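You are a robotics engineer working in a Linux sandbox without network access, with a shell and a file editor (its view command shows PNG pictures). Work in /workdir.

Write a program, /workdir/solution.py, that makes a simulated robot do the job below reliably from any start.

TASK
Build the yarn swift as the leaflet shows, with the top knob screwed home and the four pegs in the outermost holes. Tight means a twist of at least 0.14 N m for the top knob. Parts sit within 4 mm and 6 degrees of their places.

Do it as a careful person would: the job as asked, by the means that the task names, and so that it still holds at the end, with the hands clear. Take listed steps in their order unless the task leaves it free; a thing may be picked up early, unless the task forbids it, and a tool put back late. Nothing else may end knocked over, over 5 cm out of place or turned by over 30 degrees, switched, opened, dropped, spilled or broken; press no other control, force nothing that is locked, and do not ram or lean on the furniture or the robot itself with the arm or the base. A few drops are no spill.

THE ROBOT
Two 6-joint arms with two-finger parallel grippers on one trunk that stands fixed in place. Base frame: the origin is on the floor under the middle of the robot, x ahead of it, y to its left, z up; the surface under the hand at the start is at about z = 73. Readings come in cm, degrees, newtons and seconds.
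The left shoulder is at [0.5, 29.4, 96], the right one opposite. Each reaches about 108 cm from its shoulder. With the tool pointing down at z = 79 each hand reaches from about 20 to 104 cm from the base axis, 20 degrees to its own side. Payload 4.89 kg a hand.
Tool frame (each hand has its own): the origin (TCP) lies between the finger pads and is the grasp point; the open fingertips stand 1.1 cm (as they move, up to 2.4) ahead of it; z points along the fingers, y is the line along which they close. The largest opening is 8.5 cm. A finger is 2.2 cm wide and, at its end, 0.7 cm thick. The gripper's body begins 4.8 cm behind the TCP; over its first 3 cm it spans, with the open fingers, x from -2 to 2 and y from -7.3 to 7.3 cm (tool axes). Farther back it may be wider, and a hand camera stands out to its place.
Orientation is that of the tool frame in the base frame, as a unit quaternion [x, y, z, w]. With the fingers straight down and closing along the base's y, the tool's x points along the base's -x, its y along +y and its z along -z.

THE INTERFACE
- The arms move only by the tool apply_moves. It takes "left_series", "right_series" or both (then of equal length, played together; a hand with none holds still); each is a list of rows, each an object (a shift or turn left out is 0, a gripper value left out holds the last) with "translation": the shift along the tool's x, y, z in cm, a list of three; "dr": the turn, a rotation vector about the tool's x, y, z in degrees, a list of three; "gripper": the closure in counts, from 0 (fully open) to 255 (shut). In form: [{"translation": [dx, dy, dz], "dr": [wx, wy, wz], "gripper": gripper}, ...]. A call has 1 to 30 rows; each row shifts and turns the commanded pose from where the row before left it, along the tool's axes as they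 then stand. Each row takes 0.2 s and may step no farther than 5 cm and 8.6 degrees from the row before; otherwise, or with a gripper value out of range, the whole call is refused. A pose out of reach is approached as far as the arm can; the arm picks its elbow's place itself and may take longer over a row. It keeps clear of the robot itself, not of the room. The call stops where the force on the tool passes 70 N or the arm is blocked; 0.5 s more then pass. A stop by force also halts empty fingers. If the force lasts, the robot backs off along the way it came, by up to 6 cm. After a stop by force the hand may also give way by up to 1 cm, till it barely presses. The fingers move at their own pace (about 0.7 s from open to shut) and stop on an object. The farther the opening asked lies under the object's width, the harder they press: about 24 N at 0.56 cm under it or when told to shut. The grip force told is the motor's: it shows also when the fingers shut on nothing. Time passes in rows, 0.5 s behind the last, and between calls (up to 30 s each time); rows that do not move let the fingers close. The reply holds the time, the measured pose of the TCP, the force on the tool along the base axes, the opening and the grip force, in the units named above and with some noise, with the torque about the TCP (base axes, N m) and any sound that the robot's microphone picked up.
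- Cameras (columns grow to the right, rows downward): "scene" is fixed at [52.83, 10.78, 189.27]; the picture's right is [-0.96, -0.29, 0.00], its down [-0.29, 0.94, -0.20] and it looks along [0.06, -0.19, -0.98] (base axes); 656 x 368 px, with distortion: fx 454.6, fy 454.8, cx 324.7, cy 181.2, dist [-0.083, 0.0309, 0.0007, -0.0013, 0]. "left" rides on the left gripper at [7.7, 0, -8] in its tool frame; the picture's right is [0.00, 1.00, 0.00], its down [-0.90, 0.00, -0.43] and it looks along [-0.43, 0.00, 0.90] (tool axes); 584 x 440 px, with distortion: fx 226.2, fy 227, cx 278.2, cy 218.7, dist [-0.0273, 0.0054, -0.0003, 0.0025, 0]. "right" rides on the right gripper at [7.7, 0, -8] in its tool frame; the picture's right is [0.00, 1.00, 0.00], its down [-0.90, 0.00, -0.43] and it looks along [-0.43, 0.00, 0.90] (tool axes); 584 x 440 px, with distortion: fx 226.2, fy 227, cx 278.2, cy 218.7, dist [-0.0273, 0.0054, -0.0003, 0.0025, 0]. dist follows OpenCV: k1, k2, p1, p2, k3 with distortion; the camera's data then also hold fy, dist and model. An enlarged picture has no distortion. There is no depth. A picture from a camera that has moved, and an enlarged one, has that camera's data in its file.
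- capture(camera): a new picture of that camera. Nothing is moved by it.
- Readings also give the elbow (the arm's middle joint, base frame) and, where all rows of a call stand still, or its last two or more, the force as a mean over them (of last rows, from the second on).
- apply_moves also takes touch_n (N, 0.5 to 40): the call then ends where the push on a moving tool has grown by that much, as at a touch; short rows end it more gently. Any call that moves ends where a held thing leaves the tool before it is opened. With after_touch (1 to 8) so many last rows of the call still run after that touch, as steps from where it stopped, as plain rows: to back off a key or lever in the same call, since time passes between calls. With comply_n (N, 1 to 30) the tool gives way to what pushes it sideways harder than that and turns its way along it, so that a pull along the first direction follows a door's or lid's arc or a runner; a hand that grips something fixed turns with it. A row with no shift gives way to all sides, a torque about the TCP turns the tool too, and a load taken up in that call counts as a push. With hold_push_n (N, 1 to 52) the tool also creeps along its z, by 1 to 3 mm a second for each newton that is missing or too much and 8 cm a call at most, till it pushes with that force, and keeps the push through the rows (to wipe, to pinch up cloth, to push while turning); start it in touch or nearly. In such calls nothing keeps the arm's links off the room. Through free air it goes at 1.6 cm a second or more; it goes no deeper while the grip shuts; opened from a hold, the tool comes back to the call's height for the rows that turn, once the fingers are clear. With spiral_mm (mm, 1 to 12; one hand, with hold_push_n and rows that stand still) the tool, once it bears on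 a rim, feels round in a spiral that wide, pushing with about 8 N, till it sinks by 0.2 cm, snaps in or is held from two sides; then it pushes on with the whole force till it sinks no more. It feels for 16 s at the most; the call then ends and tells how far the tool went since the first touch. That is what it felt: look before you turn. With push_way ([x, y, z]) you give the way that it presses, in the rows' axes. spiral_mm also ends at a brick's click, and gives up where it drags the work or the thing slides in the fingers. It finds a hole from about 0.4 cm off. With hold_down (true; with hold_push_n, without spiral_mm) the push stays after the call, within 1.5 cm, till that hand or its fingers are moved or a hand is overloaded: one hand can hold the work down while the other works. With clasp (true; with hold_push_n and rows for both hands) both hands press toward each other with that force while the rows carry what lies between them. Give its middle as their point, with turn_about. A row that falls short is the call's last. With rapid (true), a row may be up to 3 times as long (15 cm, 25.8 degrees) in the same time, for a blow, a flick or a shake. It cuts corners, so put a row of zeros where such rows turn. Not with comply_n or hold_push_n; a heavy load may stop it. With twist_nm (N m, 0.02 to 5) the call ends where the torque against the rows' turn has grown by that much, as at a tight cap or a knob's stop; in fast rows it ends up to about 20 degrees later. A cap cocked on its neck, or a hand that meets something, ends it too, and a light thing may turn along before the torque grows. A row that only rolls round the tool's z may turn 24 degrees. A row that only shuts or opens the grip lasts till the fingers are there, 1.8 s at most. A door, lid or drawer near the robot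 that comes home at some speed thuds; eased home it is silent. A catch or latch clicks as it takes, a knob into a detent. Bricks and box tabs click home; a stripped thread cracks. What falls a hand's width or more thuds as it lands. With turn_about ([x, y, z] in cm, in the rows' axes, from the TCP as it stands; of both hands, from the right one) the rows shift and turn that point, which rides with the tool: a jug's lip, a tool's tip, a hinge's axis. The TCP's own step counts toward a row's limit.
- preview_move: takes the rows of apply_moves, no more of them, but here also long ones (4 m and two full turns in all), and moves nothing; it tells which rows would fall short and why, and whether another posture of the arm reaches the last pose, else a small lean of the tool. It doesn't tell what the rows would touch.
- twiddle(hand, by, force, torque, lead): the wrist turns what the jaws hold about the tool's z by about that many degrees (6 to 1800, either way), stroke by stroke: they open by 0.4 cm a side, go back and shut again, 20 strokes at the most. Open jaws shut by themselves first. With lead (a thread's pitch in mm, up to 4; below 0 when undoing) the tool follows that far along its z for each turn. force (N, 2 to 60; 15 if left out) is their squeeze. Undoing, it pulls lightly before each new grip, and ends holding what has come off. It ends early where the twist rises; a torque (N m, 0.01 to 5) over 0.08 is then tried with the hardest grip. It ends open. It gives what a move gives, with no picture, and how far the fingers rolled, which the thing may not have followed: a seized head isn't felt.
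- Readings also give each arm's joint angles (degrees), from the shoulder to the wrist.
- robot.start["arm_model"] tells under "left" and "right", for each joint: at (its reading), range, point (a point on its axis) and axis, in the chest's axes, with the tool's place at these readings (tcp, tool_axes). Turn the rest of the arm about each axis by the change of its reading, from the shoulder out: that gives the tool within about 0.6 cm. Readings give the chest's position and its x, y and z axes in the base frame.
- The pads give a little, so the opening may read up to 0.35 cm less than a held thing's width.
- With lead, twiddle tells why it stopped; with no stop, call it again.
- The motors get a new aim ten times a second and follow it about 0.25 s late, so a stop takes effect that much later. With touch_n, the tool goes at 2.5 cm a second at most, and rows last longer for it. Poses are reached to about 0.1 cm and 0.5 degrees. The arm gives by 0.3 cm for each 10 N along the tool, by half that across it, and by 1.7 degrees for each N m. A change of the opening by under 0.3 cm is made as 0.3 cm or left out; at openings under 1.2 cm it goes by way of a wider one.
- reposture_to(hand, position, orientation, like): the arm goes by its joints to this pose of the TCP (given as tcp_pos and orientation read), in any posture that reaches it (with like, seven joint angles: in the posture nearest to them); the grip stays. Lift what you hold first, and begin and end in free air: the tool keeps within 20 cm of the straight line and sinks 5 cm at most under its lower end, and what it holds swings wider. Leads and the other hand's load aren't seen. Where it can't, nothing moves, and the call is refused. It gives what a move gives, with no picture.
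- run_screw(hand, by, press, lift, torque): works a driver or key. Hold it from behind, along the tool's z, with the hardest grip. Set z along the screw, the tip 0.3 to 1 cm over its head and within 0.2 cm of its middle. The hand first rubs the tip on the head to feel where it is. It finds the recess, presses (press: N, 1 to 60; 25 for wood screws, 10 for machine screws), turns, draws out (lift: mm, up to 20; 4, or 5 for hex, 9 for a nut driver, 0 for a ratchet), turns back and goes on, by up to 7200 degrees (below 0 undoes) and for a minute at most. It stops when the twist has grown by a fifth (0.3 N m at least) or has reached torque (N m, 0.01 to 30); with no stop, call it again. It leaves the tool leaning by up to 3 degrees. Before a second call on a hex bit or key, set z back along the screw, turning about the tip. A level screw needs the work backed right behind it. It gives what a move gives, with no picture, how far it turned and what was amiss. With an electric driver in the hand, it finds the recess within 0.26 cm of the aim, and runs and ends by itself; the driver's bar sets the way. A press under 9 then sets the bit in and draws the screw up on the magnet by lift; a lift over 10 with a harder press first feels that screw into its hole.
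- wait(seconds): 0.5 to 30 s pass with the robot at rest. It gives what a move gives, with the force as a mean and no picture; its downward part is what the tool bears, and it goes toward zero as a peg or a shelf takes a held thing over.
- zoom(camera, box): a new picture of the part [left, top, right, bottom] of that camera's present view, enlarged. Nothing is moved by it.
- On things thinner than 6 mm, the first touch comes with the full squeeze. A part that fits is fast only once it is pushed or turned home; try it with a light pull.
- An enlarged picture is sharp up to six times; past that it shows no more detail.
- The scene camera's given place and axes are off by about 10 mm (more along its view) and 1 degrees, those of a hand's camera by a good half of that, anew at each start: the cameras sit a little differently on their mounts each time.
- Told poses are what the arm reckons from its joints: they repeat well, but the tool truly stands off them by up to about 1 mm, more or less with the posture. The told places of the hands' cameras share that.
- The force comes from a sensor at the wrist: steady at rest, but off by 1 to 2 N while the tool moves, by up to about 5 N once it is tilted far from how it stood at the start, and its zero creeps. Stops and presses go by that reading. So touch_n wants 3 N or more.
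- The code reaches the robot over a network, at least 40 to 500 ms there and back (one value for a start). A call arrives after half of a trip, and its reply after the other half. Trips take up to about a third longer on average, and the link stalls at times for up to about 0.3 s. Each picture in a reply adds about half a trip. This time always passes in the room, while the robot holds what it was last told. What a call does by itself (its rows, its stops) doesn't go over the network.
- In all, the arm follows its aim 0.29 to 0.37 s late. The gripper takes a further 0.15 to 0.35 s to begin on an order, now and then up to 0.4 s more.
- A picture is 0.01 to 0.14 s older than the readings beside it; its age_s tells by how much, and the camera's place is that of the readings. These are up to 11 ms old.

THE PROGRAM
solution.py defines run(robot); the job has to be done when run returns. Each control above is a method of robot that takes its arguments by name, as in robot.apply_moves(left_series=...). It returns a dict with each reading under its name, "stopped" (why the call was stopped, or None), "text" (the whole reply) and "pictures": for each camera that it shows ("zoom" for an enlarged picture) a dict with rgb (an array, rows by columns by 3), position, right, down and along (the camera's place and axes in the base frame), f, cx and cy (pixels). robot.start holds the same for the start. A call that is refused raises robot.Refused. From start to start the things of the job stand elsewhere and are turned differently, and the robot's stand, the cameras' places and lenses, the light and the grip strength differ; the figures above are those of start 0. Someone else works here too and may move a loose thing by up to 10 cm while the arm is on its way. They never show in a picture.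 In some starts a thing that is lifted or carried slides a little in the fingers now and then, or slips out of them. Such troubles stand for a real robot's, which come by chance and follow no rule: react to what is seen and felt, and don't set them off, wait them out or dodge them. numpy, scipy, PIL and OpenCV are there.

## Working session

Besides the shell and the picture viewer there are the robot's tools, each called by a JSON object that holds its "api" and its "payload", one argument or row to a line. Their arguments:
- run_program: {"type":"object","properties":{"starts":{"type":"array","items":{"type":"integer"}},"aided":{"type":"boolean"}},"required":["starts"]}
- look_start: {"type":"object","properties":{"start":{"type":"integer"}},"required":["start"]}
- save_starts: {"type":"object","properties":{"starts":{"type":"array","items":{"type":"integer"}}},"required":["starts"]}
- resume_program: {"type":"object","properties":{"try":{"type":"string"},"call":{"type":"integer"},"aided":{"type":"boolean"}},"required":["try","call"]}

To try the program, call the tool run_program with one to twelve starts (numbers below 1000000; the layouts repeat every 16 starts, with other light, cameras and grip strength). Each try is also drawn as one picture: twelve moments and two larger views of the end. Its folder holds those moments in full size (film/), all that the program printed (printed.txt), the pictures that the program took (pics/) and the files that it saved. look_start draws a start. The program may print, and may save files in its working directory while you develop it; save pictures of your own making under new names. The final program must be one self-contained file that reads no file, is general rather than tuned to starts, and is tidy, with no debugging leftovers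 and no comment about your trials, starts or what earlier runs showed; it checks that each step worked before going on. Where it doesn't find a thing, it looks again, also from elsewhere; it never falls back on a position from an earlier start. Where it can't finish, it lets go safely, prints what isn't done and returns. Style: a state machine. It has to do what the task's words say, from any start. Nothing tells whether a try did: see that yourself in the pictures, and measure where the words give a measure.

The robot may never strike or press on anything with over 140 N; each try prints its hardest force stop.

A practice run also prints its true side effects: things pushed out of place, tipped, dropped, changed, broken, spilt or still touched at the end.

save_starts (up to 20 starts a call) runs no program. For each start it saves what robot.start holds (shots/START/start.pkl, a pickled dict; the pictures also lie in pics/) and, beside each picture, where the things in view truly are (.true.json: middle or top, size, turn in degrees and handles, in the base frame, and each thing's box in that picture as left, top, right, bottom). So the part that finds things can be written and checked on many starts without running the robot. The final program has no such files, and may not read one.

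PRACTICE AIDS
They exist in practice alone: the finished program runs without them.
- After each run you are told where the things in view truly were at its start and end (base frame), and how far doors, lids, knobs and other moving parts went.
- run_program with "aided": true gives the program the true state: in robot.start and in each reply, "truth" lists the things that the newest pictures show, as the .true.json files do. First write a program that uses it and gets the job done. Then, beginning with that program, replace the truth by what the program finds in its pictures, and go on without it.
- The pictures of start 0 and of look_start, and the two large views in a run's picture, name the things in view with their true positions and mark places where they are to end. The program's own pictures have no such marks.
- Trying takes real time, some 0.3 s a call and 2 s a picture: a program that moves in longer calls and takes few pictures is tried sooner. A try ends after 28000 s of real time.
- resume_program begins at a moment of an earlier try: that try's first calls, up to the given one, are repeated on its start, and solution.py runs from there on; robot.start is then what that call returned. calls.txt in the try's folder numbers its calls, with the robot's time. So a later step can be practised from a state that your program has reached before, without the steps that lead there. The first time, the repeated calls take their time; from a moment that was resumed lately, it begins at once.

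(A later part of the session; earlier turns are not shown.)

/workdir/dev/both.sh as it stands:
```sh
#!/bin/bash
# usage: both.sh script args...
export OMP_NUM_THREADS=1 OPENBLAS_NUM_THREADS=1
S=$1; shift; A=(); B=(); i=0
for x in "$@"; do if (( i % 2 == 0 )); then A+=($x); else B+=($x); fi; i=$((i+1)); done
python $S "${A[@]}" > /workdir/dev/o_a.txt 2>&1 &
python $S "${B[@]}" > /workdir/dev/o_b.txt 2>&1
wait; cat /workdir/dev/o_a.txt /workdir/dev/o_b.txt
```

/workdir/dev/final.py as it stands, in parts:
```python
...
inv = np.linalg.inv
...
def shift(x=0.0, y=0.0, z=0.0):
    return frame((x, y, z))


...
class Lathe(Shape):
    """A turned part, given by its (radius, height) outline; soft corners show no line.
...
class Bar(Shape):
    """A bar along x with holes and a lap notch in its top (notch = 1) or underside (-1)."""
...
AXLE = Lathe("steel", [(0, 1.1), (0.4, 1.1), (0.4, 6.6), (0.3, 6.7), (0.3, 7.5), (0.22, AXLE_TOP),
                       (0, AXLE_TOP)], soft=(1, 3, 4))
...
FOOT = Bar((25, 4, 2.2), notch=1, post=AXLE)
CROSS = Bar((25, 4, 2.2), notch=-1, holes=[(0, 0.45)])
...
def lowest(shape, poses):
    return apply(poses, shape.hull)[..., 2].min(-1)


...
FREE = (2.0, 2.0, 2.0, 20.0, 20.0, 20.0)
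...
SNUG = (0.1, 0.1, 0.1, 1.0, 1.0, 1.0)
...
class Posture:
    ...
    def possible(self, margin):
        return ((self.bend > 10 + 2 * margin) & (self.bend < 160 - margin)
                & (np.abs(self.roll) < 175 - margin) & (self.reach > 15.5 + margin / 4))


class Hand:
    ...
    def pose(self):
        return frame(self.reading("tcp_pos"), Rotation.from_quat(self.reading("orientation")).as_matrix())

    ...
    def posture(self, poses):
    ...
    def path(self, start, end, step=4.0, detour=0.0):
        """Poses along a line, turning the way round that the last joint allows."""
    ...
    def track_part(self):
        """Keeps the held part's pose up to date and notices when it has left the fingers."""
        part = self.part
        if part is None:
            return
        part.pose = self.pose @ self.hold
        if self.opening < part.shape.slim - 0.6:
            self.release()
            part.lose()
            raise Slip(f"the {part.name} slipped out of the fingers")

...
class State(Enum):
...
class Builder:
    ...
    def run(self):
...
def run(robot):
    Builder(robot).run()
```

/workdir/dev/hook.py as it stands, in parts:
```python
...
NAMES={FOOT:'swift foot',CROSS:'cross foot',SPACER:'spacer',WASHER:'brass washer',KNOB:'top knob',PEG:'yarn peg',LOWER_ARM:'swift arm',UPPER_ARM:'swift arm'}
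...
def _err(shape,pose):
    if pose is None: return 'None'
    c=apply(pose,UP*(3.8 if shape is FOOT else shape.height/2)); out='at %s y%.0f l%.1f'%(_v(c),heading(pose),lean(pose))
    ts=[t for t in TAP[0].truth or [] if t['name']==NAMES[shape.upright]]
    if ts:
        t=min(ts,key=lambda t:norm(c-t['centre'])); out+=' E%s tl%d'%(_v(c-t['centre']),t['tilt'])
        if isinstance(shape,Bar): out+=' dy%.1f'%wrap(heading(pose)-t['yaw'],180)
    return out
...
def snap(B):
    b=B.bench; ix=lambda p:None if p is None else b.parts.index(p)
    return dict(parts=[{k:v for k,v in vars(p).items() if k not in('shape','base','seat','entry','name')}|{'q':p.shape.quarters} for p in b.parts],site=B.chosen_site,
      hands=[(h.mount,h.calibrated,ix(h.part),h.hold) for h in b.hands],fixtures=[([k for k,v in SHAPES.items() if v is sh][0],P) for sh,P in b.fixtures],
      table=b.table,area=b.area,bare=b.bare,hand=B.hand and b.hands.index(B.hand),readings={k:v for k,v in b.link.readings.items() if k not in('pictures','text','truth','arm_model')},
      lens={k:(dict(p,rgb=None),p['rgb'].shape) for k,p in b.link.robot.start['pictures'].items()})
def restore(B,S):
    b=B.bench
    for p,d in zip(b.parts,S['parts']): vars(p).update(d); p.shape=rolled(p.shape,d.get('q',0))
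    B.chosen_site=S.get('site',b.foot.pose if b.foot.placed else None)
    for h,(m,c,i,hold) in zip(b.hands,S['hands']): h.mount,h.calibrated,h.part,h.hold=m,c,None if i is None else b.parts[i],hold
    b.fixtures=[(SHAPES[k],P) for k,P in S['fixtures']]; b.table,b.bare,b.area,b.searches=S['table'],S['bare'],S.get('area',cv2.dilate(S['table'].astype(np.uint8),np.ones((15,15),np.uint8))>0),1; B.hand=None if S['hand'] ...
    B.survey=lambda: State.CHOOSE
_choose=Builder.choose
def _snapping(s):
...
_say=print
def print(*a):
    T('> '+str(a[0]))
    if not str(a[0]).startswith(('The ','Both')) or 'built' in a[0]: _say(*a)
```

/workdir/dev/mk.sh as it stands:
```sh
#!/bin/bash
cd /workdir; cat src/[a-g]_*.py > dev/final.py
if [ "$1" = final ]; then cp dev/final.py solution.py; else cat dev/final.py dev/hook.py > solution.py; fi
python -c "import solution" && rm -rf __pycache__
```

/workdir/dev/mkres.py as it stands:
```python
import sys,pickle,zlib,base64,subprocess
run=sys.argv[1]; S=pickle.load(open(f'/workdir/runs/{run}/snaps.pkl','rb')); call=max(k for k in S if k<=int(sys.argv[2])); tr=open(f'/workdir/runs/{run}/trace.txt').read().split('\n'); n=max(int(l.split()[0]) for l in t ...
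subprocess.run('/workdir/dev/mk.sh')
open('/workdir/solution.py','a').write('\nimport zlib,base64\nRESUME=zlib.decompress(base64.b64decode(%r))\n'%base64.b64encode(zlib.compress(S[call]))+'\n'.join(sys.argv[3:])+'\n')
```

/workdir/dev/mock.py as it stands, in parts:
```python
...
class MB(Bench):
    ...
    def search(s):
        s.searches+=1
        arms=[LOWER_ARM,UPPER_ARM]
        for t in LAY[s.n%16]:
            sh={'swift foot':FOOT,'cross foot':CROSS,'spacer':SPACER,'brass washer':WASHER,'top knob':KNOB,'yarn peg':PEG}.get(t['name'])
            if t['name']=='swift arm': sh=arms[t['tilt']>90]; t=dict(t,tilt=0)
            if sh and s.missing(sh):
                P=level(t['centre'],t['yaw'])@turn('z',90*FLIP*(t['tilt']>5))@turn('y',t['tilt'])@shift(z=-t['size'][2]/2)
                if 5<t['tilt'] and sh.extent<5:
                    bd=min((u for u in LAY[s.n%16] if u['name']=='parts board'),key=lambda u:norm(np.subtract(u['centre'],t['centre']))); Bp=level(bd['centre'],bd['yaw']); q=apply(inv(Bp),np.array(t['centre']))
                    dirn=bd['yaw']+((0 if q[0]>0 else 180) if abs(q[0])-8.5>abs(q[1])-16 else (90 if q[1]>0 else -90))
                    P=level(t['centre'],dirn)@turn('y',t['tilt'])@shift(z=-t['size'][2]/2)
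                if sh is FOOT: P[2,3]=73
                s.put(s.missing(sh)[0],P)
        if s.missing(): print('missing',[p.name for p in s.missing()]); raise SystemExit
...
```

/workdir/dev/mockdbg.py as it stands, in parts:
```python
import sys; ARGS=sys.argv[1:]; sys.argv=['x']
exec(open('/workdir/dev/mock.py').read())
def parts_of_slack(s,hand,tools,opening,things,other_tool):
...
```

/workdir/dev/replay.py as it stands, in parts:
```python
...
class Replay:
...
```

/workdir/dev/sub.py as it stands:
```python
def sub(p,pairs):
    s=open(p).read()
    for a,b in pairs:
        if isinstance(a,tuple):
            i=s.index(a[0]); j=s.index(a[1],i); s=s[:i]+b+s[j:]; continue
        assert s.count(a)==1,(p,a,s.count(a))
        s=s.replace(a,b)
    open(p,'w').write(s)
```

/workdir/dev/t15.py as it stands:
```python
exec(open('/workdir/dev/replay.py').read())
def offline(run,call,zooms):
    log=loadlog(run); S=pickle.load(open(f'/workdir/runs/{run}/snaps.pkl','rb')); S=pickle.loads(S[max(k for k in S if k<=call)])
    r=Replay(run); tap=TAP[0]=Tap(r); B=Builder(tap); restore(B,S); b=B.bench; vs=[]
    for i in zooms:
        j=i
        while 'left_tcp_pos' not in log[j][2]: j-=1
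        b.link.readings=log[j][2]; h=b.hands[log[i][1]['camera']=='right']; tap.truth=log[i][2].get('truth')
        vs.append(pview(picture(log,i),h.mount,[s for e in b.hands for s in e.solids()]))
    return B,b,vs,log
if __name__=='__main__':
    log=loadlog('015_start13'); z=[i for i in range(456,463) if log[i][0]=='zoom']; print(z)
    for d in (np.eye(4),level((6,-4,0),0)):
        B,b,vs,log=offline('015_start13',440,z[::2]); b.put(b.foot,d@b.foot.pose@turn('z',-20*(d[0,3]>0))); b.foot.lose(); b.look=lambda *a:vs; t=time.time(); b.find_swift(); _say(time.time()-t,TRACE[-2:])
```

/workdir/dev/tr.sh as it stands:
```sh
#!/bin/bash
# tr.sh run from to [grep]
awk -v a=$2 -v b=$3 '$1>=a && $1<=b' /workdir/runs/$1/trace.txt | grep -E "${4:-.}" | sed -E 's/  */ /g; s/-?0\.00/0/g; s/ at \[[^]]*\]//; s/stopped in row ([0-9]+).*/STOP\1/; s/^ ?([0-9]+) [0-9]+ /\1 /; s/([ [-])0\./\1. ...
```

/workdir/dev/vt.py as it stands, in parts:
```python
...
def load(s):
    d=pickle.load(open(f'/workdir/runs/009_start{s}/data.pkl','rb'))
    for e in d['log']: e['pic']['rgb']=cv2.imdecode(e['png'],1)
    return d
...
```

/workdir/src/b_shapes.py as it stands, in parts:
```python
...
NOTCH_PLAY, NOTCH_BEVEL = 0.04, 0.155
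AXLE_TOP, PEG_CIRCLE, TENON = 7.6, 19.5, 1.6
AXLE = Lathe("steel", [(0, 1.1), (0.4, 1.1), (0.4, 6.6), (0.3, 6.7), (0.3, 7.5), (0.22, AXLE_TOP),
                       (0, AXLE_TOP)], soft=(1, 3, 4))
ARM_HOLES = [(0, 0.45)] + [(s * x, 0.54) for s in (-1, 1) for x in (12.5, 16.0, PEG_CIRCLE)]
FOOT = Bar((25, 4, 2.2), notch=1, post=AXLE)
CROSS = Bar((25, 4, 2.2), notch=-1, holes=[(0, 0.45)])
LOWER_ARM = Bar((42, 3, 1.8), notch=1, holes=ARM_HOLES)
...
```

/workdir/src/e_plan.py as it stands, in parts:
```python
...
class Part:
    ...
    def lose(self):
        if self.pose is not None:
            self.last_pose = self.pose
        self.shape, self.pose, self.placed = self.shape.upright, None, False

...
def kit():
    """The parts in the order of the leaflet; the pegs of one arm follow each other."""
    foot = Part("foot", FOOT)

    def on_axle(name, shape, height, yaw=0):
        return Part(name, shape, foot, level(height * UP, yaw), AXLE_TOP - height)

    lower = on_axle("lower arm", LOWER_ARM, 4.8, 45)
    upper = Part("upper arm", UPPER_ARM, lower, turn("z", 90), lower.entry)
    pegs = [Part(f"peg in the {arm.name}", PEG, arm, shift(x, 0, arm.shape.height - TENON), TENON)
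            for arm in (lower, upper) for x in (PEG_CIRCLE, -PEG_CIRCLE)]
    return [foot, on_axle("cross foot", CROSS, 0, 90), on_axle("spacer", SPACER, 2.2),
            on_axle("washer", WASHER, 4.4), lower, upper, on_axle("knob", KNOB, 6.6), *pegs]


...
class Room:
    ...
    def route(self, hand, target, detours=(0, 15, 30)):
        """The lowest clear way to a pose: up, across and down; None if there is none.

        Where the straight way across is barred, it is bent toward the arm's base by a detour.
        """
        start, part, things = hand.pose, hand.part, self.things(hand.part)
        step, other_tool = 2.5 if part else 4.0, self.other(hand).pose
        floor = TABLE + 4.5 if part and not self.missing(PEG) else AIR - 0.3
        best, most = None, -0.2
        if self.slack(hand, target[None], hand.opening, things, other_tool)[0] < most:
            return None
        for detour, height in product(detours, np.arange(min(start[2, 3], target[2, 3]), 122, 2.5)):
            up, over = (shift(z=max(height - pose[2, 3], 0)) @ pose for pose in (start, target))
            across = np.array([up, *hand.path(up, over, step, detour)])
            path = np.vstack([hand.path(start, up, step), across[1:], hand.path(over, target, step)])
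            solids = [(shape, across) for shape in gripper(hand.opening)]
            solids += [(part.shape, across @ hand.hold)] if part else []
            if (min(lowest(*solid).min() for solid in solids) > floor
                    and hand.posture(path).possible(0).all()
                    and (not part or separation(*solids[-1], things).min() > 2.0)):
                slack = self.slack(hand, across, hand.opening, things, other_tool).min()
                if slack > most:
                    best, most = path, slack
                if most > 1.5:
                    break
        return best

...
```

{"api": "resume_program", "payload": {
  "try": "022_start117",
  "call": 242,
  "aided": true
}}

```text
start 117: the program ran to its end; ended at 666 s after 68 calls; force stops 0; side effects: none; picture: runs/024_start117/film.png
truly, at the start (base frame, cm): swift foot middle [67.4, 5.3, 76.8], turned -68.0 degrees; cross foot middle [50.5, -5.6, 74.9], turned -51.0 degrees; spacer middle [38.4, 6.2, 74.6], turned -175.0 degrees; brass washer middle [45.2, -7.4, 74.9], turned -141.0 degrees; swift arm middle [88.5, 30.8, 75.5], turned -59.0 degrees; swift arm middle [94.2, 34.3, 75.5], turned -59.0 degrees; yarn peg middle [34.3, -2.7, 79.7], turned -141.0 degrees; yarn peg middle [38.1, -7.4, 79.7], turned -141.0 degrees; yarn peg middle [41.8, -12.0, 79.7], turned -141.0 degrees; yarn peg middle [45.6, -16.7, 79.7], turned -141.0 degrees; top knob middle [49.3, -22.2, 75.2], turned 166.0 degrees; parts board middle [46.0, -9.2, 74.3], turned -141.0 degrees; leaflet middle [87.2, -13.9, 86.3], turned -128.0 degrees; parts board middle [91.4, 32.6, 73.8], turned -149.0 degrees
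truly, at the end (base frame, cm): swift foot middle [57.6, 13.3, 76.8], turned -43.0 degrees; cross foot middle [57.6, 13.2, 74.1], turned 47.0 degrees; spacer middle [38.4, 6.2, 74.6], turned -175.0 degrees; brass washer middle [45.2, -7.4, 74.9], turned -141.0 degrees; swift arm middle [88.5, 30.8, 75.5], turned -59.0 degrees; swift arm middle [94.2, 34.3, 75.5], turned -59.0 degrees; yarn peg middle [34.3, -2.7, 79.7], turned -141.0 degrees; yarn peg middle [38.1, -7.4, 79.7], turned -141.0 degrees; yarn peg middle [41.8, -12.0, 79.7], turned -141.0 degrees; yarn peg middle [45.6, -16.7, 79.7], turned -141.0 degrees; top knob middle [49.3, -22.2, 75.2], turned 166.0 degrees; parts board middle [46.0, -9.2, 74.3], turned -141.0 degrees
Setback in turn_over: the left hand missed the cross foot.
t 665 calls 69 cpu 7
```

```bash
cd /workdir && dev/tr.sh 024_start117 0 70 | head -40; python - <<'E'
import pickle
L=pickle.load(open('/workdir/runs/024_start117/log00.pkl','rb'))
for i in range(22,50):
    n,k,r=L[i]
    if n=='apply_moves': print(i,list(k)[0][:1],len(list(k.values())[0]),r['left_tcp_pos'],r['left_grip_width'],r['left_contact_force'],r['right_grip_width'],r['right_contact_force'],(r['stopped'] or '')[:60])
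E
```

```text
5 refit cross q0.66 y52 l32.6 E[.06 .06 -.06] tl59 dy0.4
8 apply r z82.64 F[1.2, -.1, 2.3] w3.75 
10 refit cross q0.49 y52 l31.9 E[.05 .09 .04] tl59 dy0.2
15 apply r z79.82 F[1.0, -.8, 2.0] w3.75 
20 took cross right ang [-125.84 -4.49 -31.01] w2.00
23 hold cross q0.55 y56 l31.5 E[-.12 .77 -.71] tl59 dy4.6 in [6.82 .04 5.76]
23 PICK cross foot -> PLACE
23 PLACE cross foot -> TURN_OVER
23 meet right [51.37 3.84 98.52] ang [89.17 -5.67 -44.78] -> q0
26 hold cross q0.58 y-95 l45.3 E[1.06 -.24 -.69] tl46 dy0.5 in [7.02 .11 6.06]
33 apply l z96.21 F[-.2, -1.3, -.1] w6.05 STOP8
34 ! turn_over: the left hand missed the cross foot
34 > Setback in turn_over: the left hand missed the cross foot.
34 RECOVER cross foot -> CHOOSE
34 PLACE cross foot -> TURN_OVER
34 meet right [51.64 3.04 98.30] ang [90.59 -.97 -44.84] -> q0
38 hold cross q0.59 y-90 l45.0 E[.92 .07 -.53] tl45 dy0.8 in [7.17 .01 5.87]
45 apply l z96.61 F[.2, -.9, .7] w6.05 
51 hold cross q0.82 y-90 l45.1 E[.01 .02 -.05] tl45 dy-.3 in [7.13 .02 3.34]
51 TURN_OVER cross foot -> CHOOSE
54 hold cross q0.76 y-133 l0.1 E[.01 .05 -.04] tl0 dy0.3 in [7.07 .04 3.25]
54 refit foot q0.88 y137 l0.0 E[.07 -.03 0] tl0 dy0.1
56 hold cross q0.76 y-133 l0.1 E[.01 .05 -.05] tl0 dy0.3 in [7.08 .04 3.26]
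56 refit foot q0.87 y137 l0.0 E[.07 -.03 -.01] tl0 dy0.1
59 hold cross q0.76 y-133 l0.3 E[.05 -.01 -.02] tl0 dy-.2 in [7.09 .05 3.27]
59 refit foot q0.88 y137 l0.0 E[.06 -.02 .01] tl0 dy0.1
60 apply l z76.26 F[-1.7, -.7, 3.8] w4.00 
62 PLACE cross foot -> CHECK
68 refit foot q0.77 y137 l0.1 E[.09 0 -.01] tl0 dy0.1
68 offset cross [.06 .01 .06] l0.8 y0.0 y-133 l0.8 E[.05 .06 .05] tl0 dy0.1
68 > The cross foot is on.
68 CHECK cross foot -> CHOOSE
68 > t 665 calls 69 cpu 7
24 r 25 [34.04, 58.1, 107.84] 5.45 [-0.1, -0.3, 0.8] 2.0 [-0.6, 0.9, -2.0] 
27 l 3 [34.04, 58.1, 107.84] 6.05 [0.0, -0.3, 0.6] 2.0 [-0.9, 1.1, -1.5] 
28 l 21 [60.06, 17.48, 99.53] 6.05 [-0.9, -1.1, 0.1] 2.0 [-0.8, 1.5, -1.4] 
29 l 4 [59.08, 17.74, 98.53] 6.05 [-0.1, -0.5, 0.6] 2.0 [-0.4, 1.2, -1.1] 
30 l 3 [59.19, 17.68, 98.52] 6.05 [0.1, -0.6, 0.4] 2.0 [-0.6, 1.4, -1.3] 
31 l 3 [59.07, 17.66, 98.51] 6.05 [-0.2, -0.7, 0.5] 2.0 [-0.5, 1.0, -1.6] 
32 l 3 [59.17, 17.74, 98.53] 6.05 [-0.1, -0.8, 0.1] 2.0 [-0.6, 0.9, -1.4] 
33 l 8 [56.91, 18.0, 96.21] 6.05 [-0.2, -1.3, -0.1] 2.0 [-0.1, 0.8, -1.8] stopped in row 8 (left hand): the force on the tool changed 
34 l 5 [60.23, 17.5, 99.62] 6.05 [-0.5, -1.1, 0.6] 2.0 [-0.5, 0.5, -1.8] 
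35 l 21 [33.99, 58.02, 107.97] 6.05 [0.2, -0.4, 0.6] 2.0 [-0.2, 0.9, -1.8] 
36 r 5 [33.98, 58.02, 107.96] 6.05 [-0.1, -0.2, 0.3] 2.0 [-0.4, 0.9, -1.4] 
39 l 3 [33.98, 58.02, 107.96] 6.05 [-0.1, -0.7, 0.8] 2.0 [-0.5, 0.7, -1.4] 
40 l 21 [58.99, 17.0, 100.17] 6.05 [-0.3, -0.5, 0.4] 2.0 [-0.3, 1.1, -1.4] 
41 l 4 [58.16, 17.23, 99.1] 6.05 [0.2, -0.7, 0.9] 2.0 [-0.3, 1.1, -1.6] 
42 l 3 [58.13, 17.1, 99.1] 6.05 [-0.3, -0.9, 0.3] 2.0 [-0.3, 1.0, -1.3] 
43 l 3 [58.14, 17.22, 99.0] 6.05 [-0.1, -0.8, 0.2] 2.0 [0.2, 1.2, -1.6] 
44 l 3 [58.13, 17.2, 99.09] 6.05 [-0.2, -1.0, 0.4] 2.0 [-0.2, 1.2, -1.4] 
45 l 8 [55.64, 17.17, 96.61] 6.05 [0.2, -0.9, 0.7] 2.0 [0.0, 1.0, -1.3] 
46 l 3 [55.6, 17.21, 96.71] 4.07 [-1.2, -0.3, 4.1] 2.0 [1.4, 0.6, -5.0] 
47 r 3 [55.68, 17.2, 96.6] 4.0 [0.2, -0.7, 0.3] 3.61 [0.2, 1.1, -0.3] 
48 r 6 [55.68, 17.19, 96.6] 4.0 [0.3, -1.0, 0.0] 3.61 [0.2, 1.3, -0.5] 
49 r 21 [55.68, 17.19, 96.6] 4.0 [-0.5, -1.3, 0.1] 3.61 [0.2, 0.4, 0.7] 
```

```bash
cd /workdir && cat > dev/u3.py <<'E'
exec(open('/workdir/dev/replay.py').read())
import collections
R=collections.defaultdict(list)
AX2=Lathe("steel",[(r,z-.2 if z>1.2 else 1.0) for r,z in AXLE.profile],soft=(1,3,4))
ALT={FOOT:Bar((25,4,2.0),notch=1,post=AX2),CROSS:Bar((25,4,2.0),notch=-1,holes=[(0,.45)])}
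_f=fit
def fit(shape,guess,views,things=(),spread=FREE,reach=.4,calibrate=False):
    r=_f(shape,guess,views,things,spread,reach,calibrate)
    if shape in ALT and r.quality>.6 and not calibrate and spread!=SNUG:
        a=_f(ALT[shape],r.pose@shift(z=.2),views,things,spread,.2)
        R[NAMES[shape],spread].append((r.quality,a.quality,*(inv(r.pose@shift(z=.2))@a.pose)[:3,3],r.pose[2,3]))
    return r
for r in sys.argv[1:]: run(Replay(r))
for k,v in sorted(R.items()): _say(k,len(v),np.mean(v,0),np.std(v,0))
E
time dev/both.sh dev/u3.py 023_start117 024_start117 020_start112 | grep -v "^The\|^Both"
```

```text
Setback in pick: the left hand fell short.
Setback in pick: the cross foot is not where it was.
t 366 calls 108 cpu 25
t 1998 calls 575 cpu 75
('cross foot', (1.0, 0.3, 1.0, 0.5, 10.0, 0.5)) 5 [ 0.82  0.82  0.   -0.    0.   81.54] [0.02 0.02 0.   0.   0.   2.15]
('cross foot', (2.0, 2.0, 2.0, 20.0, 20.0, 20.0)) 14 [ 0.7   0.75  0.    0.01 -0.01 73.47] [0.06 0.07 0.   0.02 0.03 0.41]
('swift foot', (2.0, 2.0, 0.5, 0.1, 0.1, 20.0)) 31 [ 0.75  0.77  0.    0.    0.01 73.05] [0.06 0.05 0.   0.01 0.   0.03]
('swift foot', (2.0, 2.0, 2.0, 20.0, 20.0, 20.0)) 6 [ 0.74  0.77 -0.    0.02 -0.02 72.96] [0.01 0.01 0.   0.01 0.02 0.01]
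Setback in turn_over: the left hand missed the cross foot.
t 665 calls 69 cpu 11
('cross foot', (1.0, 0.3, 1.0, 0.5, 10.0, 0.5)) 4 [ 0.78  0.78 -0.    0.   -0.   85.74] [0.02 0.02 0.   0.   0.   5.08]
('cross foot', (2.0, 2.0, 2.0, 20.0, 20.0, 20.0)) 2 [ 0.75  0.82  0.01 -0.02  0.02 73.05] [0. 0. 0. 0. 0. 0.]
('swift foot', (2.0, 2.0, 0.5, 0.1, 0.1, 20.0)) 10 [ 0.87  0.87  0.    0.   -0.   73.  ] [0.03 0.03 0.   0.   0.   0.01]
real	1m42.737s
user	1m52.026s
sys	0m0.993s
```

```bash
cd /workdir && python - <<'E'
import sys; sys.path.insert(0,'dev')
from sub import sub
sub('src/b_shapes.py',[('AXLE_TOP, PEG_CIRCLE, TENON = 7.6,','AXLE_TOP, PEG_CIRCLE, TENON = 7.4,'),
('[(0, 1.1), (0.4, 1.1), (0.4, 6.6), (0.3, 6.7), (0.3, 7.5),','[(0, 1.0), (0.4, 1.0), (0.4, 6.4), (0.3, 6.5), (0.3, 7.3),'),
('FOOT = Bar((25, 4, 2.2)','FOOT = Bar((25, 4, 2.0)'),('CROSS = Bar((25, 4, 2.2)','CROSS = Bar((25, 4, 2.0)')])
sub('src/e_plan.py',[('LOWER_ARM, 4.8, 45','LOWER_ARM, 4.6, 45'),('SPACER, 2.2)','SPACER, 2.0)'),('WASHER, 4.4)','WASHER, 4.2)'),('KNOB, 6.6)','KNOB, 6.4)')])
sub('dev/hook.py',[('(3.8 if shape is FOOT else shape.height/2)','(3.6 if shape is FOOT else .9 if shape is CROSS else shape.height/2)'),
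("site=B.chosen_site,","site=B.chosen_site,thin=1,"),
("    B.chosen_site=S.get(","""    for p in b.parts[:2]*(not S.get('thin')):
        for k in ('pose','last_pose'):
            if getattr(p,k) is not None: setattr(p,k,shift(z=.2)@getattr(p,k))
    B.chosen_site=S.get(""")])
sub('dev/mock.py',[('if sh is FOOT: P[2,3]=73','if sh is FOOT: P[2,3]=73.2\n                if sh is CROSS: P[2,3]+=.2')])
E
grep -n "2\.2\b" src/*.py; for r in 124 126 127 114 119 120 125; do echo == $r; grep -E "DROP|> " runs/018_start$r/trace.txt | grep -vE "> t |stands ready" | awk '{$2=""; print}' | cut -c1-90 | tail -n +2 | head -24 | tr '\n' ';' | sed 's/Setback in //g; s/ > The / /g; s/ is on\./ ok/g; s/ out of the fingers//g; s/at \[[^]]*\]//g'; echo; done
```

```text
src/b_shapes.py:262:SPACER = Lathe("pale", [(0.45, 0), (1.7, 0), (1.7, 2.2), (0.57, 2.2), (0.45, 2.1)], (1.4, 0.9))
src/b_shapes.py:288:                  (-5.9, -3, 0, 2, -12.2, -8.3), (6, 10, 0, 1.6, -12, -8.3)])
src/c_vision.py:206:SWIFT_TOPS = [TABLE + 2.2, TABLE + 6.6]
src/f_look.py:178:                and (height < 2.2 or separation(shape, pose[None], self.things())[0] < 0.5))
== 124
152  SITE foot -> CHOOSE;177  PICK cross foot -> PLACE;188  PLACE cross foot -> CHECK;194  cross foot ok;194  CHECK cross foot -> CHOOSE;219  PICK spacer -> PLACE;219  DROP spacer ;221  > Just over its place, the spacer slipped.;222  PLACE spacer -> CHECK;228  > check: the spacer is not on the swift.;228  RECOVER spacer -> CHOOSE;238  SEARCH spacer -> CHOOSE;262  PICK spacer -> PLACE;274  PLACE spacer -> CHECK;280  spacer ok;280  CHECK spacer -> CHOOSE;303  PICK washer -> PLACE;303  DROP washer ;305  > place: the washer slipped.;305  RECOVER washer -> CHOOSE;316  SEARCH washer -> CHOOSE;341  PICK washer -> PLACE;355  PLACE washer -> CHECK;361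  washer ok;
== 126
105  SITE foot -> CHOOSE;118  > pick: the cross foot is not where it was.;118  RECOVER cross foot -> CHOOSE;129  SEARCH cross foot -> CHOOSE;151  PICK cross foot -> PLACE;156  DROP cross foot ;158  > Just over its place, the cross foot slipped.;159  PLACE cross foot -> CHECK;165  > check: the cross foot is not in its place.;165  RECOVER cross foot -> CHOOSE;191  PICK cross foot -> PLACE;205  PLACE cross foot -> CHECK;211  cross foot ok;211  CHECK cross foot -> CHOOSE;233  PICK spacer -> PLACE;233  DROP spacer ;235  > place: the spacer slipped.;235  RECOVER spacer -> CHOOSE;245  SEARCH spacer -> CHOOSE;268  PICK spacer -> PLACE;279  PLACE spacer -> CHECK;285  spacer ok;285  CHECK spacer -> CHOOSE;302  PICK washer -> PLACE;
== 127
102  SITE foot -> CHOOSE;127  PICK cross foot -> PLACE;138  PLACE cross foot -> CHECK;144  cross foot ok;144  CHECK cross foot -> CHOOSE;169  PICK spacer -> PLACE;169  DROP spacer ;171  > place: the spacer slipped.;171  RECOVER spacer -> CHOOSE;181  SEARCH spacer -> CHOOSE;205  PICK spacer -> PLACE;216  PLACE spacer -> CHECK;222  spacer ok;222  CHECK spacer -> CHOOSE;226  > pick: the washer is not where it was.;226  RECOVER washer -> CHOOSE;237  SEARCH washer -> CHOOSE;261  PICK washer -> PLACE;275  PLACE washer -> CHECK;281  washer ok;281  CHECK washer -> CHOOSE;302  PICK lower arm -> PLACE;302  DROP lower arm ;304  > place: the lower arm slipped.;
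== 114
128  SITE foot -> CHOOSE;151  PICK cross foot -> PLACE;162  PLACE cross foot -> CHECK;168  cross foot ok;168  CHECK cross foot -> CHOOSE;193  PICK spacer -> PLACE;204  PLACE spacer -> CHECK;210  spacer ok;210  CHECK spacer -> CHOOSE;233  PICK washer -> PLACE;250  PLACE washer -> CHECK;256  washer ok;256  CHECK washer -> CHOOSE;280  PICK lower arm -> PLACE;291  PLACE lower arm -> CHECK;297  lower arm ok;297  CHECK lower arm -> CHOOSE;322  PICK upper arm -> PLACE;333  PLACE upper arm -> CHECK;339  upper arm ok;339  CHECK upper arm -> CHOOSE;359  PICK knob -> SET_ASIDE;363  SET_ASIDE knob -> CHOOSE;389  PICK knob -> PLACE;
== 119
103  SITE foot -> CHOOSE;125  DROP cross foot ;127  > pick: the cross foot slipped.;127  RECOVER cross foot -> CHOOSE;138  SEARCH cross foot -> CHOOSE;163  PICK cross foot -> PLACE;174  PLACE cross foot -> CHECK;180  cross foot ok;180  CHECK cross foot -> CHOOSE;203  PICK spacer -> PLACE;203  DROP spacer ;205  > place: the spacer slipped.;205  RECOVER spacer -> CHOOSE;216  SEARCH spacer -> CHOOSE;238  PICK spacer -> PLACE;249  PLACE spacer -> CHECK;255  spacer ok;255  CHECK spacer -> CHOOSE;280  PICK washer -> PLACE;294  PLACE washer -> CHECK;300  washer ok;300  CHECK washer -> CHOOSE;325  PICK lower arm -> PLACE;339  PLACE lower arm -> CHECK;
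== 120
135  SITE foot -> CHOOSE;160  PICK cross foot -> PLACE;162  > place: the cross foot slipped.;162  RECOVER cross foot -> CHOOSE;173  SEARCH cross foot -> CHOOSE;186  > pick: the cross foot is not where it was.;186  RECOVER cross foot -> CHOOSE;197  SEARCH cross foot -> CHOOSE;223  PICK cross foot -> PLACE;234  PLACE cross foot -> CHECK;240  cross foot ok;240  CHECK cross foot -> CHOOSE;261  PICK spacer -> PLACE;272  PLACE spacer -> CHECK;278  spacer ok;278  CHECK spacer -> CHOOSE;303  PICK washer -> PLACE;303  DROP washer ;305  > place: the washer slipped.;305  RECOVER washer -> CHOOSE;316  SEARCH washer -> CHOOSE;342  PICK washer -> PLACE;356  PLACE washer -> CHECK;362  washer ok;
== 125
149  SITE foot -> CHOOSE;173  PICK cross foot -> PLACE;184  PLACE cross foot -> CHECK;190  cross foot ok;190  CHECK cross foot -> CHOOSE;215  PICK spacer -> PLACE;226  PLACE spacer -> CHECK;232  spacer ok;232  CHECK spacer -> CHOOSE;255  PICK washer -> PLACE;267  PLACE washer -> CHECK;273  washer ok;273  CHECK washer -> CHOOSE;295  PICK lower arm -> PLACE;306  PLACE lower arm -> CHECK;312  lower arm ok;312  CHECK lower arm -> CHOOSE;337  PICK upper arm -> PLACE;337  DROP upper arm ;339  > place: the upper arm slipped.;339  RECOVER upper arm -> CHOOSE;349  SEARCH upper arm -> CHOOSE;374  PICK upper arm -> PLACE;388  PLACE upper arm -> CHECK;
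```

```bash
cd /workdir; python dev/mkres.py 018_start126 398 PAT=4 UNTIL=5; dev/tr.sh 018_start126 370 400 "DROP|[0-9] > "
```

```text
call 398
396 DROP upper arm
398 > Setback in place: the upper arm slipped out of the fingers.
```

{"api": "resume_program", "payload": {
  "try": "018_start126",
  "call": 398,
  "aided": true
}}

```text
start 126: the program ran to its end; ended at 822 s after 13 calls; force stops 0; side effects: none; picture: runs/025_start126/film.png
truly, at the start (base frame, cm): swift foot middle [70.5, -1.0, 76.8], turned -48.0 degrees; cross foot middle [47.8, -11.2, 74.8], turned 124.0 degrees; spacer middle [59.7, -33.8, 74.7], turned 139.0 degrees; brass washer middle [46.7, -20.5, 74.9], turned -135.0 degrees; swift arm middle [92.6, 18.0, 75.5], turned -48.0 degrees; swift arm middle [97.5, 22.4, 75.5], turned -48.0 degrees; yarn peg middle [35.4, -17.0, 79.7], turned -135.0 degrees; yarn peg middle [39.6, -21.2, 79.7], turned -135.0 degrees; yarn peg middle [43.8, -25.5, 79.7], turned -135.0 degrees; yarn peg middle [48.1, -29.7, 79.7], turned -135.0 degrees; top knob middle [57.7, -24.9, 75.2], turned -54.0 degrees; parts board middle [47.7, -22.3, 74.3], turned -135.0 degrees
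truly, at the end (base frame, cm): swift foot middle [70.5, -0.9, 76.8], turned -48.0 degrees; cross foot middle [70.5, -0.9, 74.1], turned 42.0 degrees; spacer middle [70.5, -1.0, 76.3], turned -35.0 degrees; brass washer middle [70.6, -0.9, 77.6], turned -47.0 degrees; swift arm middle [70.6, -0.9, 78.7], turned 178.0 degrees; swift arm middle [70.6, -0.9, 78.7], turned -91.0 degrees; yarn peg middle [35.5, -17.1, 79.7], turned -135.0 degrees; yarn peg middle [39.7, -21.3, 79.7], turned -135.0 degrees; yarn peg middle [44.0, -25.5, 79.7], turned -134.0 degrees; yarn peg middle [48.2, -29.7, 79.7], turned -135.0 degrees; top knob middle [58.2, -24.6, 75.2], turned -52.0 degrees; parts board middle [47.8, -22.3, 74.3], turned -135.0 degrees; leaflet middle [95.6, -25.8, 86.3], turned -143.0 degrees; parts board middle [95.0, 20.2, 73.8], turned -138.0 degrees
t 821 calls 14 cpu 3
```

```bash
cd /workdir; python dev/mkres.py 018_start127 380 PAT=4 UNTIL=5; dev/tr.sh 018_start127 350 382 "DROP|[0-9] > "
```

```text
call 357
357 > The lower arm is on.
377 DROP upper arm
379 > Just over its place, the upper arm slipped out of the fingers.
```

{"api": "resume_program", "payload": {
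  "try": "018_start127",
  "call": 380,
  "aided": true
}}

```text
start 127: the program ran to its end; ended at 831 s after 2 calls; force stops 0; side effects: none; picture: runs/026_start127/film.png
truly, at the start (base frame, cm): swift foot middle [63.3, -7.8, 76.8], turned 146.0 degrees; cross foot middle [51.2, -28.1, 74.9], turned -49.0 degrees; spacer middle [33.8, -23.3, 74.9], turned 54.0 degrees; brass washer middle [44.0, -31.4, 74.9], turned -134.0 degrees; swift arm middle [100.7, 16.1, 73.9], turned -57.0 degrees; swift arm middle [92.8, 17.9, 75.5], turned -57.0 degrees; yarn peg middle [32.6, -28.0, 79.7], turned -134.0 degrees; yarn peg middle [36.9, -32.2, 79.7], turned -134.0 degrees; yarn peg middle [41.2, -36.4, 79.7], turned -134.0 degrees; yarn peg middle [45.5, -40.6, 79.7], turned -134.0 degrees; top knob middle [48.1, -36.6, 75.2], turned 117.0 degrees; parts board middle [45.0, -33.1, 74.3], turned -134.0 degrees
truly, at the end (base frame, cm): swift foot middle [63.4, -7.8, 76.8], turned 146.0 degrees; cross foot middle [63.4, -7.8, 74.1], turned 56.0 degrees; spacer middle [63.4, -7.8, 76.3], turned 22.0 degrees; brass washer middle [63.4, -7.9, 77.6], turned 70.0 degrees; swift arm middle [63.4, -7.8, 78.7], turned 10.0 degrees; swift arm middle [78.2, 6.7, 73.9], turned -35.0 degrees; yarn peg middle [32.6, -27.4, 79.7], turned -134.0 degrees; yarn peg middle [36.9, -31.6, 79.7], turned -134.0 degrees; yarn peg middle [41.2, -35.8, 79.7], turned -134.0 degrees; yarn peg middle [45.5, -40.0, 79.7], turned -134.0 degrees; top knob middle [48.1, -36.2, 75.2], turned 117.0 degrees; parts board middle [45.0, -32.5, 74.3], turned -134.0 degrees; leaflet middle [89.5, -33.6, 86.3], turned -140.0 degrees
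Setback in pick: the left camera can't get a view.
Setback in pick: the left camera can't get a view.
Setback in pick: the left camera can't get a view.
Setback in pick: the left camera can't get a view.
Not done: upper arm, knob, peg in the lower arm, peg in the lower arm, peg in the upper arm, peg in the upper arm.
t 830 calls 3 cpu 13
```

```bash
cd /workdir && cat runs/026_start127/trace.txt | head -4 | cut -c1-120; dev/tr.sh 018_start127 357 362 | head -5;  dev/tr.sh 018_start127 379 410 | grep -v apply | head -14; cat > dev/u4.py <<'E'
exec(open('/workdir/dev/t15.py').read().split("if __name")[0])
B,b,vs,log=offline('018_start127',357,[357])
h=b.hands[0]; p=b.parts[5]; print(p.pose, h.pose, b.hands[1].pose[:3,3]); P=h.posture(h.pose[None]); print(P.bend,P.roll,P.reach)
E
python dev/u4.py
```

```text
   2   830  ! pick: the left camera can't get a view
   2   830 > Setback in pick: the left camera can't get a view.
   2   830 RECOVER upper arm -> CHOOSE
   2   830  ! pick: the left camera can't get a view
357 refit foot q0.77 y146 l0.0 E[-.02 -.02 -.02] tl0 dy-.3
357 offset lower [-.02 .02 -.01] l0.6 y0.2 y-169 l0.6 E[0 -.02 -.03] tl0 dy-.1
357 > The lower arm is on.
357 CHECK lower arm -> CHOOSE
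361 refit upper q0.73 y123 l0.4 E[-.05 -.03 .03] tl180 dy-.3
379 > Just over its place, the upper arm slipped out of the fingers.
380 PLACE upper arm -> CHECK
386 refit lower q0.75 y-171 l0.2 E[-.01 -.02 -.03] tl0 dy-.7
386 offset upper [.01 -.01 -.01] l0.0 y-90.0 y9 l0.2 E[-.01 -.01 -.03] tl0 dy-.7
386 ! check: the upper arm is not in its place
386 > Setback in check: the upper arm is not in its place.
386 RECOVER upper arm -> CHOOSE
391 refit upper q0.69 y10 l1.2 E[.09 .03 -.09] tl0 dy-.4
396 refit upper q0.67 y9 l2.3 E[.11 0 -.03] tl0 dy-.5
406 took upper right ang [-170.35 -.23 -2.74] w3.00
409 hold upper q0.55 y10 l2.7 E[-.12 -.05 .08] tl1 dy-.4 in [4.63 .01 2.50]
409 PICK upper arm -> PLACE
[[-0.54 -0.84 -0.01 92.81]
 [ 0.84 -0.54 -0.   17.9 ]
 [-0.   -0.01  1.   74.57]
 [ 0.    0.    0.    1.  ]] [[-0.    1.    0.   63.42]
 [ 0.94  0.   -0.34 -1.43]
 [-0.34  0.   -0.94 95.34]
 [ 0.    0.    0.    1.  ]] [ 34.11 -57.98 108.  ]
[86.15] [68.54] [57.56]
```

```bash
cd /workdir && python - <<'E'
import sys; sys.path.insert(0,'dev')
from sub import sub
sub('src/e_plan.py',[('''            if (min(lowest(*solid).min() for solid in solids) > floor
                    and hand.posture(path).possible(0).all()
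''','''            possible = hand.posture(path).possible(0)
            if (min(lowest(*solid).min() for solid in solids) > floor
                    and possible[np.argmax(possible):].all()
''')])
sub('dev/hook.py',[("    B.survey=lambda: State.CHOOSE","    B.survey=lambda: State.CHOOSE\n    if globals().get('LOSE'): b.parts[LOSE].lose()")])
E
python dev/mkres.py 018_start127 386 PAT=4 UNTIL=5 LOSE=5
```

```text
call 386
```

{"api": "resume_program", "payload": {
  "try": "018_start127",
  "call": 386,
  "aided": true
}}

```text
start 127: the program ran to its end; ended at 946 s after 56 calls; force stops 0; side effects: none; picture: runs/027_start127/film.png
truly, at the start (base frame, cm): swift foot middle [63.3, -7.8, 76.8], turned 146.0 degrees; cross foot middle [51.2, -28.1, 74.9], turned -49.0 degrees; spacer middle [33.8, -23.3, 74.9], turned 54.0 degrees; brass washer middle [44.0, -31.4, 74.9], turned -134.0 degrees; swift arm middle [100.7, 16.1, 73.9], turned -57.0 degrees; swift arm middle [92.8, 17.9, 75.5], turned -57.0 degrees; yarn peg middle [32.6, -28.0, 79.7], turned -134.0 degrees; yarn peg middle [36.9, -32.2, 79.7], turned -134.0 degrees; yarn peg middle [41.2, -36.4, 79.7], turned -134.0 degrees; yarn peg middle [45.5, -40.6, 79.7], turned -134.0 degrees; top knob middle [48.1, -36.6, 75.2], turned 117.0 degrees; parts board middle [45.0, -33.1, 74.3], turned -134.0 degrees
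truly, at the end (base frame, cm): swift foot middle [63.4, -7.8, 76.8], turned 146.0 degrees; cross foot middle [63.4, -7.8, 74.1], turned 56.0 degrees; spacer middle [63.4, -7.8, 76.3], turned 22.0 degrees; brass washer middle [63.4, -7.9, 77.6], turned 70.0 degrees; swift arm middle [63.4, -7.8, 78.7], turned 10.0 degrees; swift arm middle [63.4, -7.8, 78.7], turned -81.0 degrees; yarn peg middle [32.6, -27.4, 79.7], turned -134.0 degrees; yarn peg middle [36.9, -31.6, 79.7], turned -134.0 degrees; yarn peg middle [41.2, -35.8, 79.7], turned -134.0 degrees; yarn peg middle [45.5, -40.0, 79.7], turned -134.0 degrees; top knob middle [48.1, -36.2, 75.2], turned 117.0 degrees; leaflet middle [89.5, -33.6, 86.3], turned -140.0 degrees; parts board middle [45.0, -32.5, 74.3], turned -134.0 degrees; parts board middle [90.0, 16.1, 73.8], turned -147.0 degrees
t 945 calls 57 cpu 11
```

```bash
cd /workdir; dev/tr.sh 027_start127 0 100 | grep -v apply | head -30;  dev/tr.sh 018_start124 600 900 "DROP|[0-9] > " | head -14; dev/tr.sh 018_start114 500 700 "DROP|[0-9] > " | head -8; dev/tr.sh 018_start119 600 900 "DROP|[0-9] > " | head -12; dev/tr.sh 018_start125 600 800 "DROP|[0-9] > " | head -8
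```

```text
7 refit lower q0.70 y-170 l0.6 E[.13 0 -.03] tl0 dy-.5
7 ! inspect: the upper arm is not on the swift
17 ident swift arm q0.72 y145 l2.3 E[.20 .17 -.06] tl180 dy-.4; left 0
17 SEARCH upper arm -> CHOOSE
21 refit upper q0.70 y145 l3.2 E[.13 .11 -.01] tl180 dy-.4
29 refit upper q0.71 y145 l3.3 E[.07 .13 .03] tl180 dy-.4
36 took upper right ang [-35.42 .12 3.41] w3.00
39 hold upper q0.84 y144 l3.2 E[.07 .03 .03] tl178 dy-.5 in [4.44 -.03 2.57]
39 PICK upper arm -> PLACE
42 hold upper q0.72 y99 l0.4 E[.15 .01 -.02] tl179 dy0.4 in [4.48 -.03 2.56]
42 refit lower q0.69 y-170 l0.1 E[.09 .01 -.04] tl0 dy-.5
44 hold upper q0.71 y99 l0.4 E[.15 .01 -.02] tl179 dy0.4 in [4.49 -.03 2.56]
44 refit lower q0.68 y-170 l0.1 E[.07 0 -.03] tl0 dy-.5
47 hold upper q0.78 y99 l0.7 E[.05 .05 -.06] tl179 dy0.4 in [4.44 -.01 2.56]
47 refit lower q0.75 y-171 l0.2 E[.04 -.01 -.04] tl0 dy-.5
50 PLACE upper arm -> CHECK
56 refit lower q0.73 y-171 l0.6 E[.12 .01 -.01] tl0 dy-.5
56 offset upper [-.01 0 -.07] l0.6 y0.0 y100 l0.1 E[.12 .01 -.07] tl0 dy89.5
56 > The upper arm is on.
56 CHECK upper arm -> CHOOSE
56 > t 945 calls 57 cpu 11
618 DROP peg in the lower arm
632 > The peg in the lower arm is on.
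725 > Both pegs of the lower arm are home.
747 DROP peg in the upper arm
749 > Setback in place: the peg in the upper arm slipped out of the fingers.
809 > Setback in place: the peg in the upper arm did not go home.
833 > Setback in check: the peg in the upper arm is not on the swift.
505 > The peg in the lower arm is on.
551 > The peg in the lower arm is on.
589 > Setback in press: the peg in the lower arm is not where it was.
630 > Setback in place: the lower arm is not where it was.
634 > Setback in search: the lower arm is not where it was.
639 > Setback in search: the lower arm is not where it was.
643 > Setback in search: the lower arm is not where it was.
647 > Setback in search: the lower arm is not where it was.
606 > The peg in the lower arm is on.
632 DROP peg in the lower arm
634 > Setback in place: the peg in the lower arm slipped out of the fingers.
692 > The peg in the lower arm is on.
772 > Both pegs of the lower arm are home.
813 > Setback in place: the peg in the upper arm did not go home.
836 > Setback in place: the peg in the upper arm did not go home.
852 > Setback in place: the peg in the upper arm did not go home.
880 > The peg in the upper arm is on.
628 > The peg in the lower arm is on.
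700 > Both pegs of the lower arm are home.
750 > Setback in place: the peg in the upper arm did not go home.
780 > Setback in place: the peg in the upper arm did not go home.
```

```bash
cd /workdir && python dev/mkres.py 018_start124 749 PAT=6
```

```text
call 749
```

{"api": "resume_program", "payload": {
  "try": "018_start124",
  "call": 749,
  "aided": true
}}

```text
start 124: the program ran to its end; ended at 2012 s after 206 calls; force stops 0; side effects: none; picture: runs/028_start124/film.png
truly, at the start (base frame, cm): swift foot middle [68.4, 6.8, 76.8], turned 103.0 degrees; cross foot middle [59.2, -17.9, 74.6], turned -41.0 degrees; spacer middle [38.2, 5.0, 74.9], turned 118.0 degrees; brass washer middle [43.1, -8.4, 74.9], turned -139.0 degrees; swift arm middle [88.1, 27.7, 75.5], turned -31.0 degrees; swift arm middle [91.5, 33.4, 75.5], turned -31.0 degrees; yarn peg middle [32.0, -4.2, 79.7], turned -139.0 degrees; yarn peg middle [36.0, -8.7, 79.7], turned -139.0 degrees; yarn peg middle [39.9, -13.2, 79.7], turned -139.0 degrees; yarn peg middle [43.9, -17.7, 79.7], turned -139.0 degrees; top knob middle [50.8, -20.3, 75.2], turned -139.0 degrees; parts board middle [44.0, -10.3, 74.3], turned -139.0 degrees; parts board middle [89.8, 30.5, 73.8], turned -121.0 degrees
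truly, at the end (base frame, cm): swift foot middle [66.4, 8.8, 76.8], turned 107.0 degrees; cross foot middle [66.4, 8.8, 74.1], turned 18.0 degrees; spacer middle [66.4, 8.9, 76.3], turned 108.0 degrees; brass washer middle [66.4, 8.8, 77.6], turned -45.0 degrees; swift arm middle [66.4, 8.8, 78.7], turned -28.0 degrees; swift arm middle [66.4, 8.8, 78.7], turned -118.0 degrees; yarn peg middle [83.6, -0.2, 83.8], turned -140.0 degrees; yarn peg middle [75.4, 26.1, 83.7], turned -145.0 degrees; yarn peg middle [49.1, 17.9, 83.7], turned -139.0 degrees; yarn peg middle [57.3, -8.4, 83.7], turned -133.0 degrees; top knob middle [66.4, 8.8, 81.1], turned -127.0 degrees
The yarn swift is built.
t 2012 calls 207 cpu 76
```

```bash
cd /workdir; python dev/mkres.py 018_start114 551 PAT=6
```

```text
call 551
```

{"api": "resume_program", "payload": {
  "try": "018_start114",
  "call": 551,
  "aided": true
}}

```text
start 114: the program ran to its end; ended at 1513 s after 268 calls; force stops 0; side effects: none; picture: runs/029_start114/film.png
truly, at the start (base frame, cm): swift foot middle [75.5, 18.3, 76.8], turned 155.0 degrees; cross foot middle [48.4, -6.0, 74.9], turned -43.0 degrees; spacer middle [36.2, -3.0, 74.9], turned -133.0 degrees; brass washer middle [43.3, -8.6, 74.9], turned -133.0 degrees; swift arm middle [89.9, 30.8, 75.5], turned -62.0 degrees; swift arm middle [95.7, 33.9, 75.5], turned -62.0 degrees; yarn peg middle [31.9, -5.5, 79.7], turned -133.0 degrees; yarn peg middle [36.3, -9.6, 79.7], turned -133.0 degrees; yarn peg middle [40.7, -13.6, 79.7], turned -133.0 degrees; yarn peg middle [45.1, -17.7, 79.7], turned -133.0 degrees; top knob middle [53.1, -26.2, 74.9], turned -156.0 degrees; parts board middle [44.4, -10.3,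 74.3], turned -133.0 degrees; parts board middle [92.8, 32.3, 73.8], turned -152.0 degrees; leaflet middle [83.0, -21.0, 86.3], turned -123.0 degrees
truly, at the end (base frame, cm): swift foot middle [73.5, 20.4, 76.8], turned 141.0 degrees; cross foot middle [73.5, 20.4, 74.1], turned -130.0 degrees; spacer middle [73.5, 20.4, 76.3], turned -130.0 degrees; swift arm middle [73.5, 20.4, 78.7], turned 5.0 degrees; swift arm middle [73.5, 20.4, 78.7], turned -85.0 degrees; yarn peg middle [75.3, 1.0, 83.7], turned -129.0 degrees; yarn peg middle [92.9, 22.2, 83.7], turned -115.0 degrees; yarn peg middle [54.1, 18.6, 83.7], turned -124.0 degrees; yarn peg middle [71.7, 39.9, 83.7], turned -130.0 degrees; top knob middle [73.5, 20.4, 81.1], turned 147.0 degrees
The yarn swift is built.
t 1514 calls 269 cpu 22
```

```bash
cd /workdir; python dev/mkres.py 018_start120 466 PAT=7 UNTIL=6
```

```text
call 466
```

{"api": "resume_program", "payload": {
  "try": "018_start120",
  "call": 466,
  "aided": true
}}

```text
start 120: the program ran to its end; ended at 1176 s after 103 calls; force stops 0; side effects: none; picture: runs/030_start120/film.png
truly, at the start (base frame, cm): swift foot middle [75.3, -1.8, 76.8], turned -152.0 degrees; cross foot middle [48.3, -21.7, 74.9], turned -45.0 degrees; spacer middle [33.6, -28.7, 74.6], turned 139.0 degrees; brass washer middle [43.1, -24.0, 74.9], turned -135.0 degrees; swift arm middle [96.1, 15.8, 75.5], turned -30.0 degrees; swift arm middle [99.4, 21.5, 75.5], turned -30.0 degrees; yarn peg middle [31.8, -20.5, 79.7], turned -135.0 degrees; yarn peg middle [36.1, -24.7, 79.7], turned -135.0 degrees; yarn peg middle [40.3, -29.0, 79.7], turned -135.0 degrees; yarn peg middle [44.5, -33.2, 79.7], turned -135.0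 degrees; top knob middle [54.9, -41.1, 74.8], turned 29.0 degrees; leaflet middle [81.7, -29.8, 86.3], turned -140.0 degrees; parts board middle [44.2, -25.8, 74.3], turned -135.0 degrees
truly, at the end (base frame, cm): swift foot middle [69.4, 0.2, 76.8], turned -143.0 degrees; cross foot middle [69.4, 0.2, 74.1], turned -52.0 degrees; spacer middle [69.4, 0.2, 76.3], turned 147.0 degrees; brass washer middle [69.3, 0.2, 77.6], turned -137.0 degrees; swift arm middle [69.4, 0.2, 78.7], turned -97.0 degrees; swift arm middle [69.4, 0.1, 78.7], turned -7.0 degrees; yarn peg middle [31.8, -20.5, 79.7], turned -135.0 degrees; yarn peg middle [36.0, -24.7, 79.7], turned -135.0 degrees; yarn peg middle [40.3, -29.0, 79.7], turned -135.0 degrees; yarn peg middle [44.5, -33.2, 79.7], turned -135.0 degrees; top knob middle [69.4, 0.2, 81.6], turned 162.0 degrees; leaflet middle [81.7, -29.8, 86.3], turned -140.0 degrees; parts board middle [44.1, -25.8, 74.3], turned -135.0 degrees; parts board middle [97.8, 18.7, 73.8], turned -120.0 degrees
t 1176 calls 104 cpu 10
```

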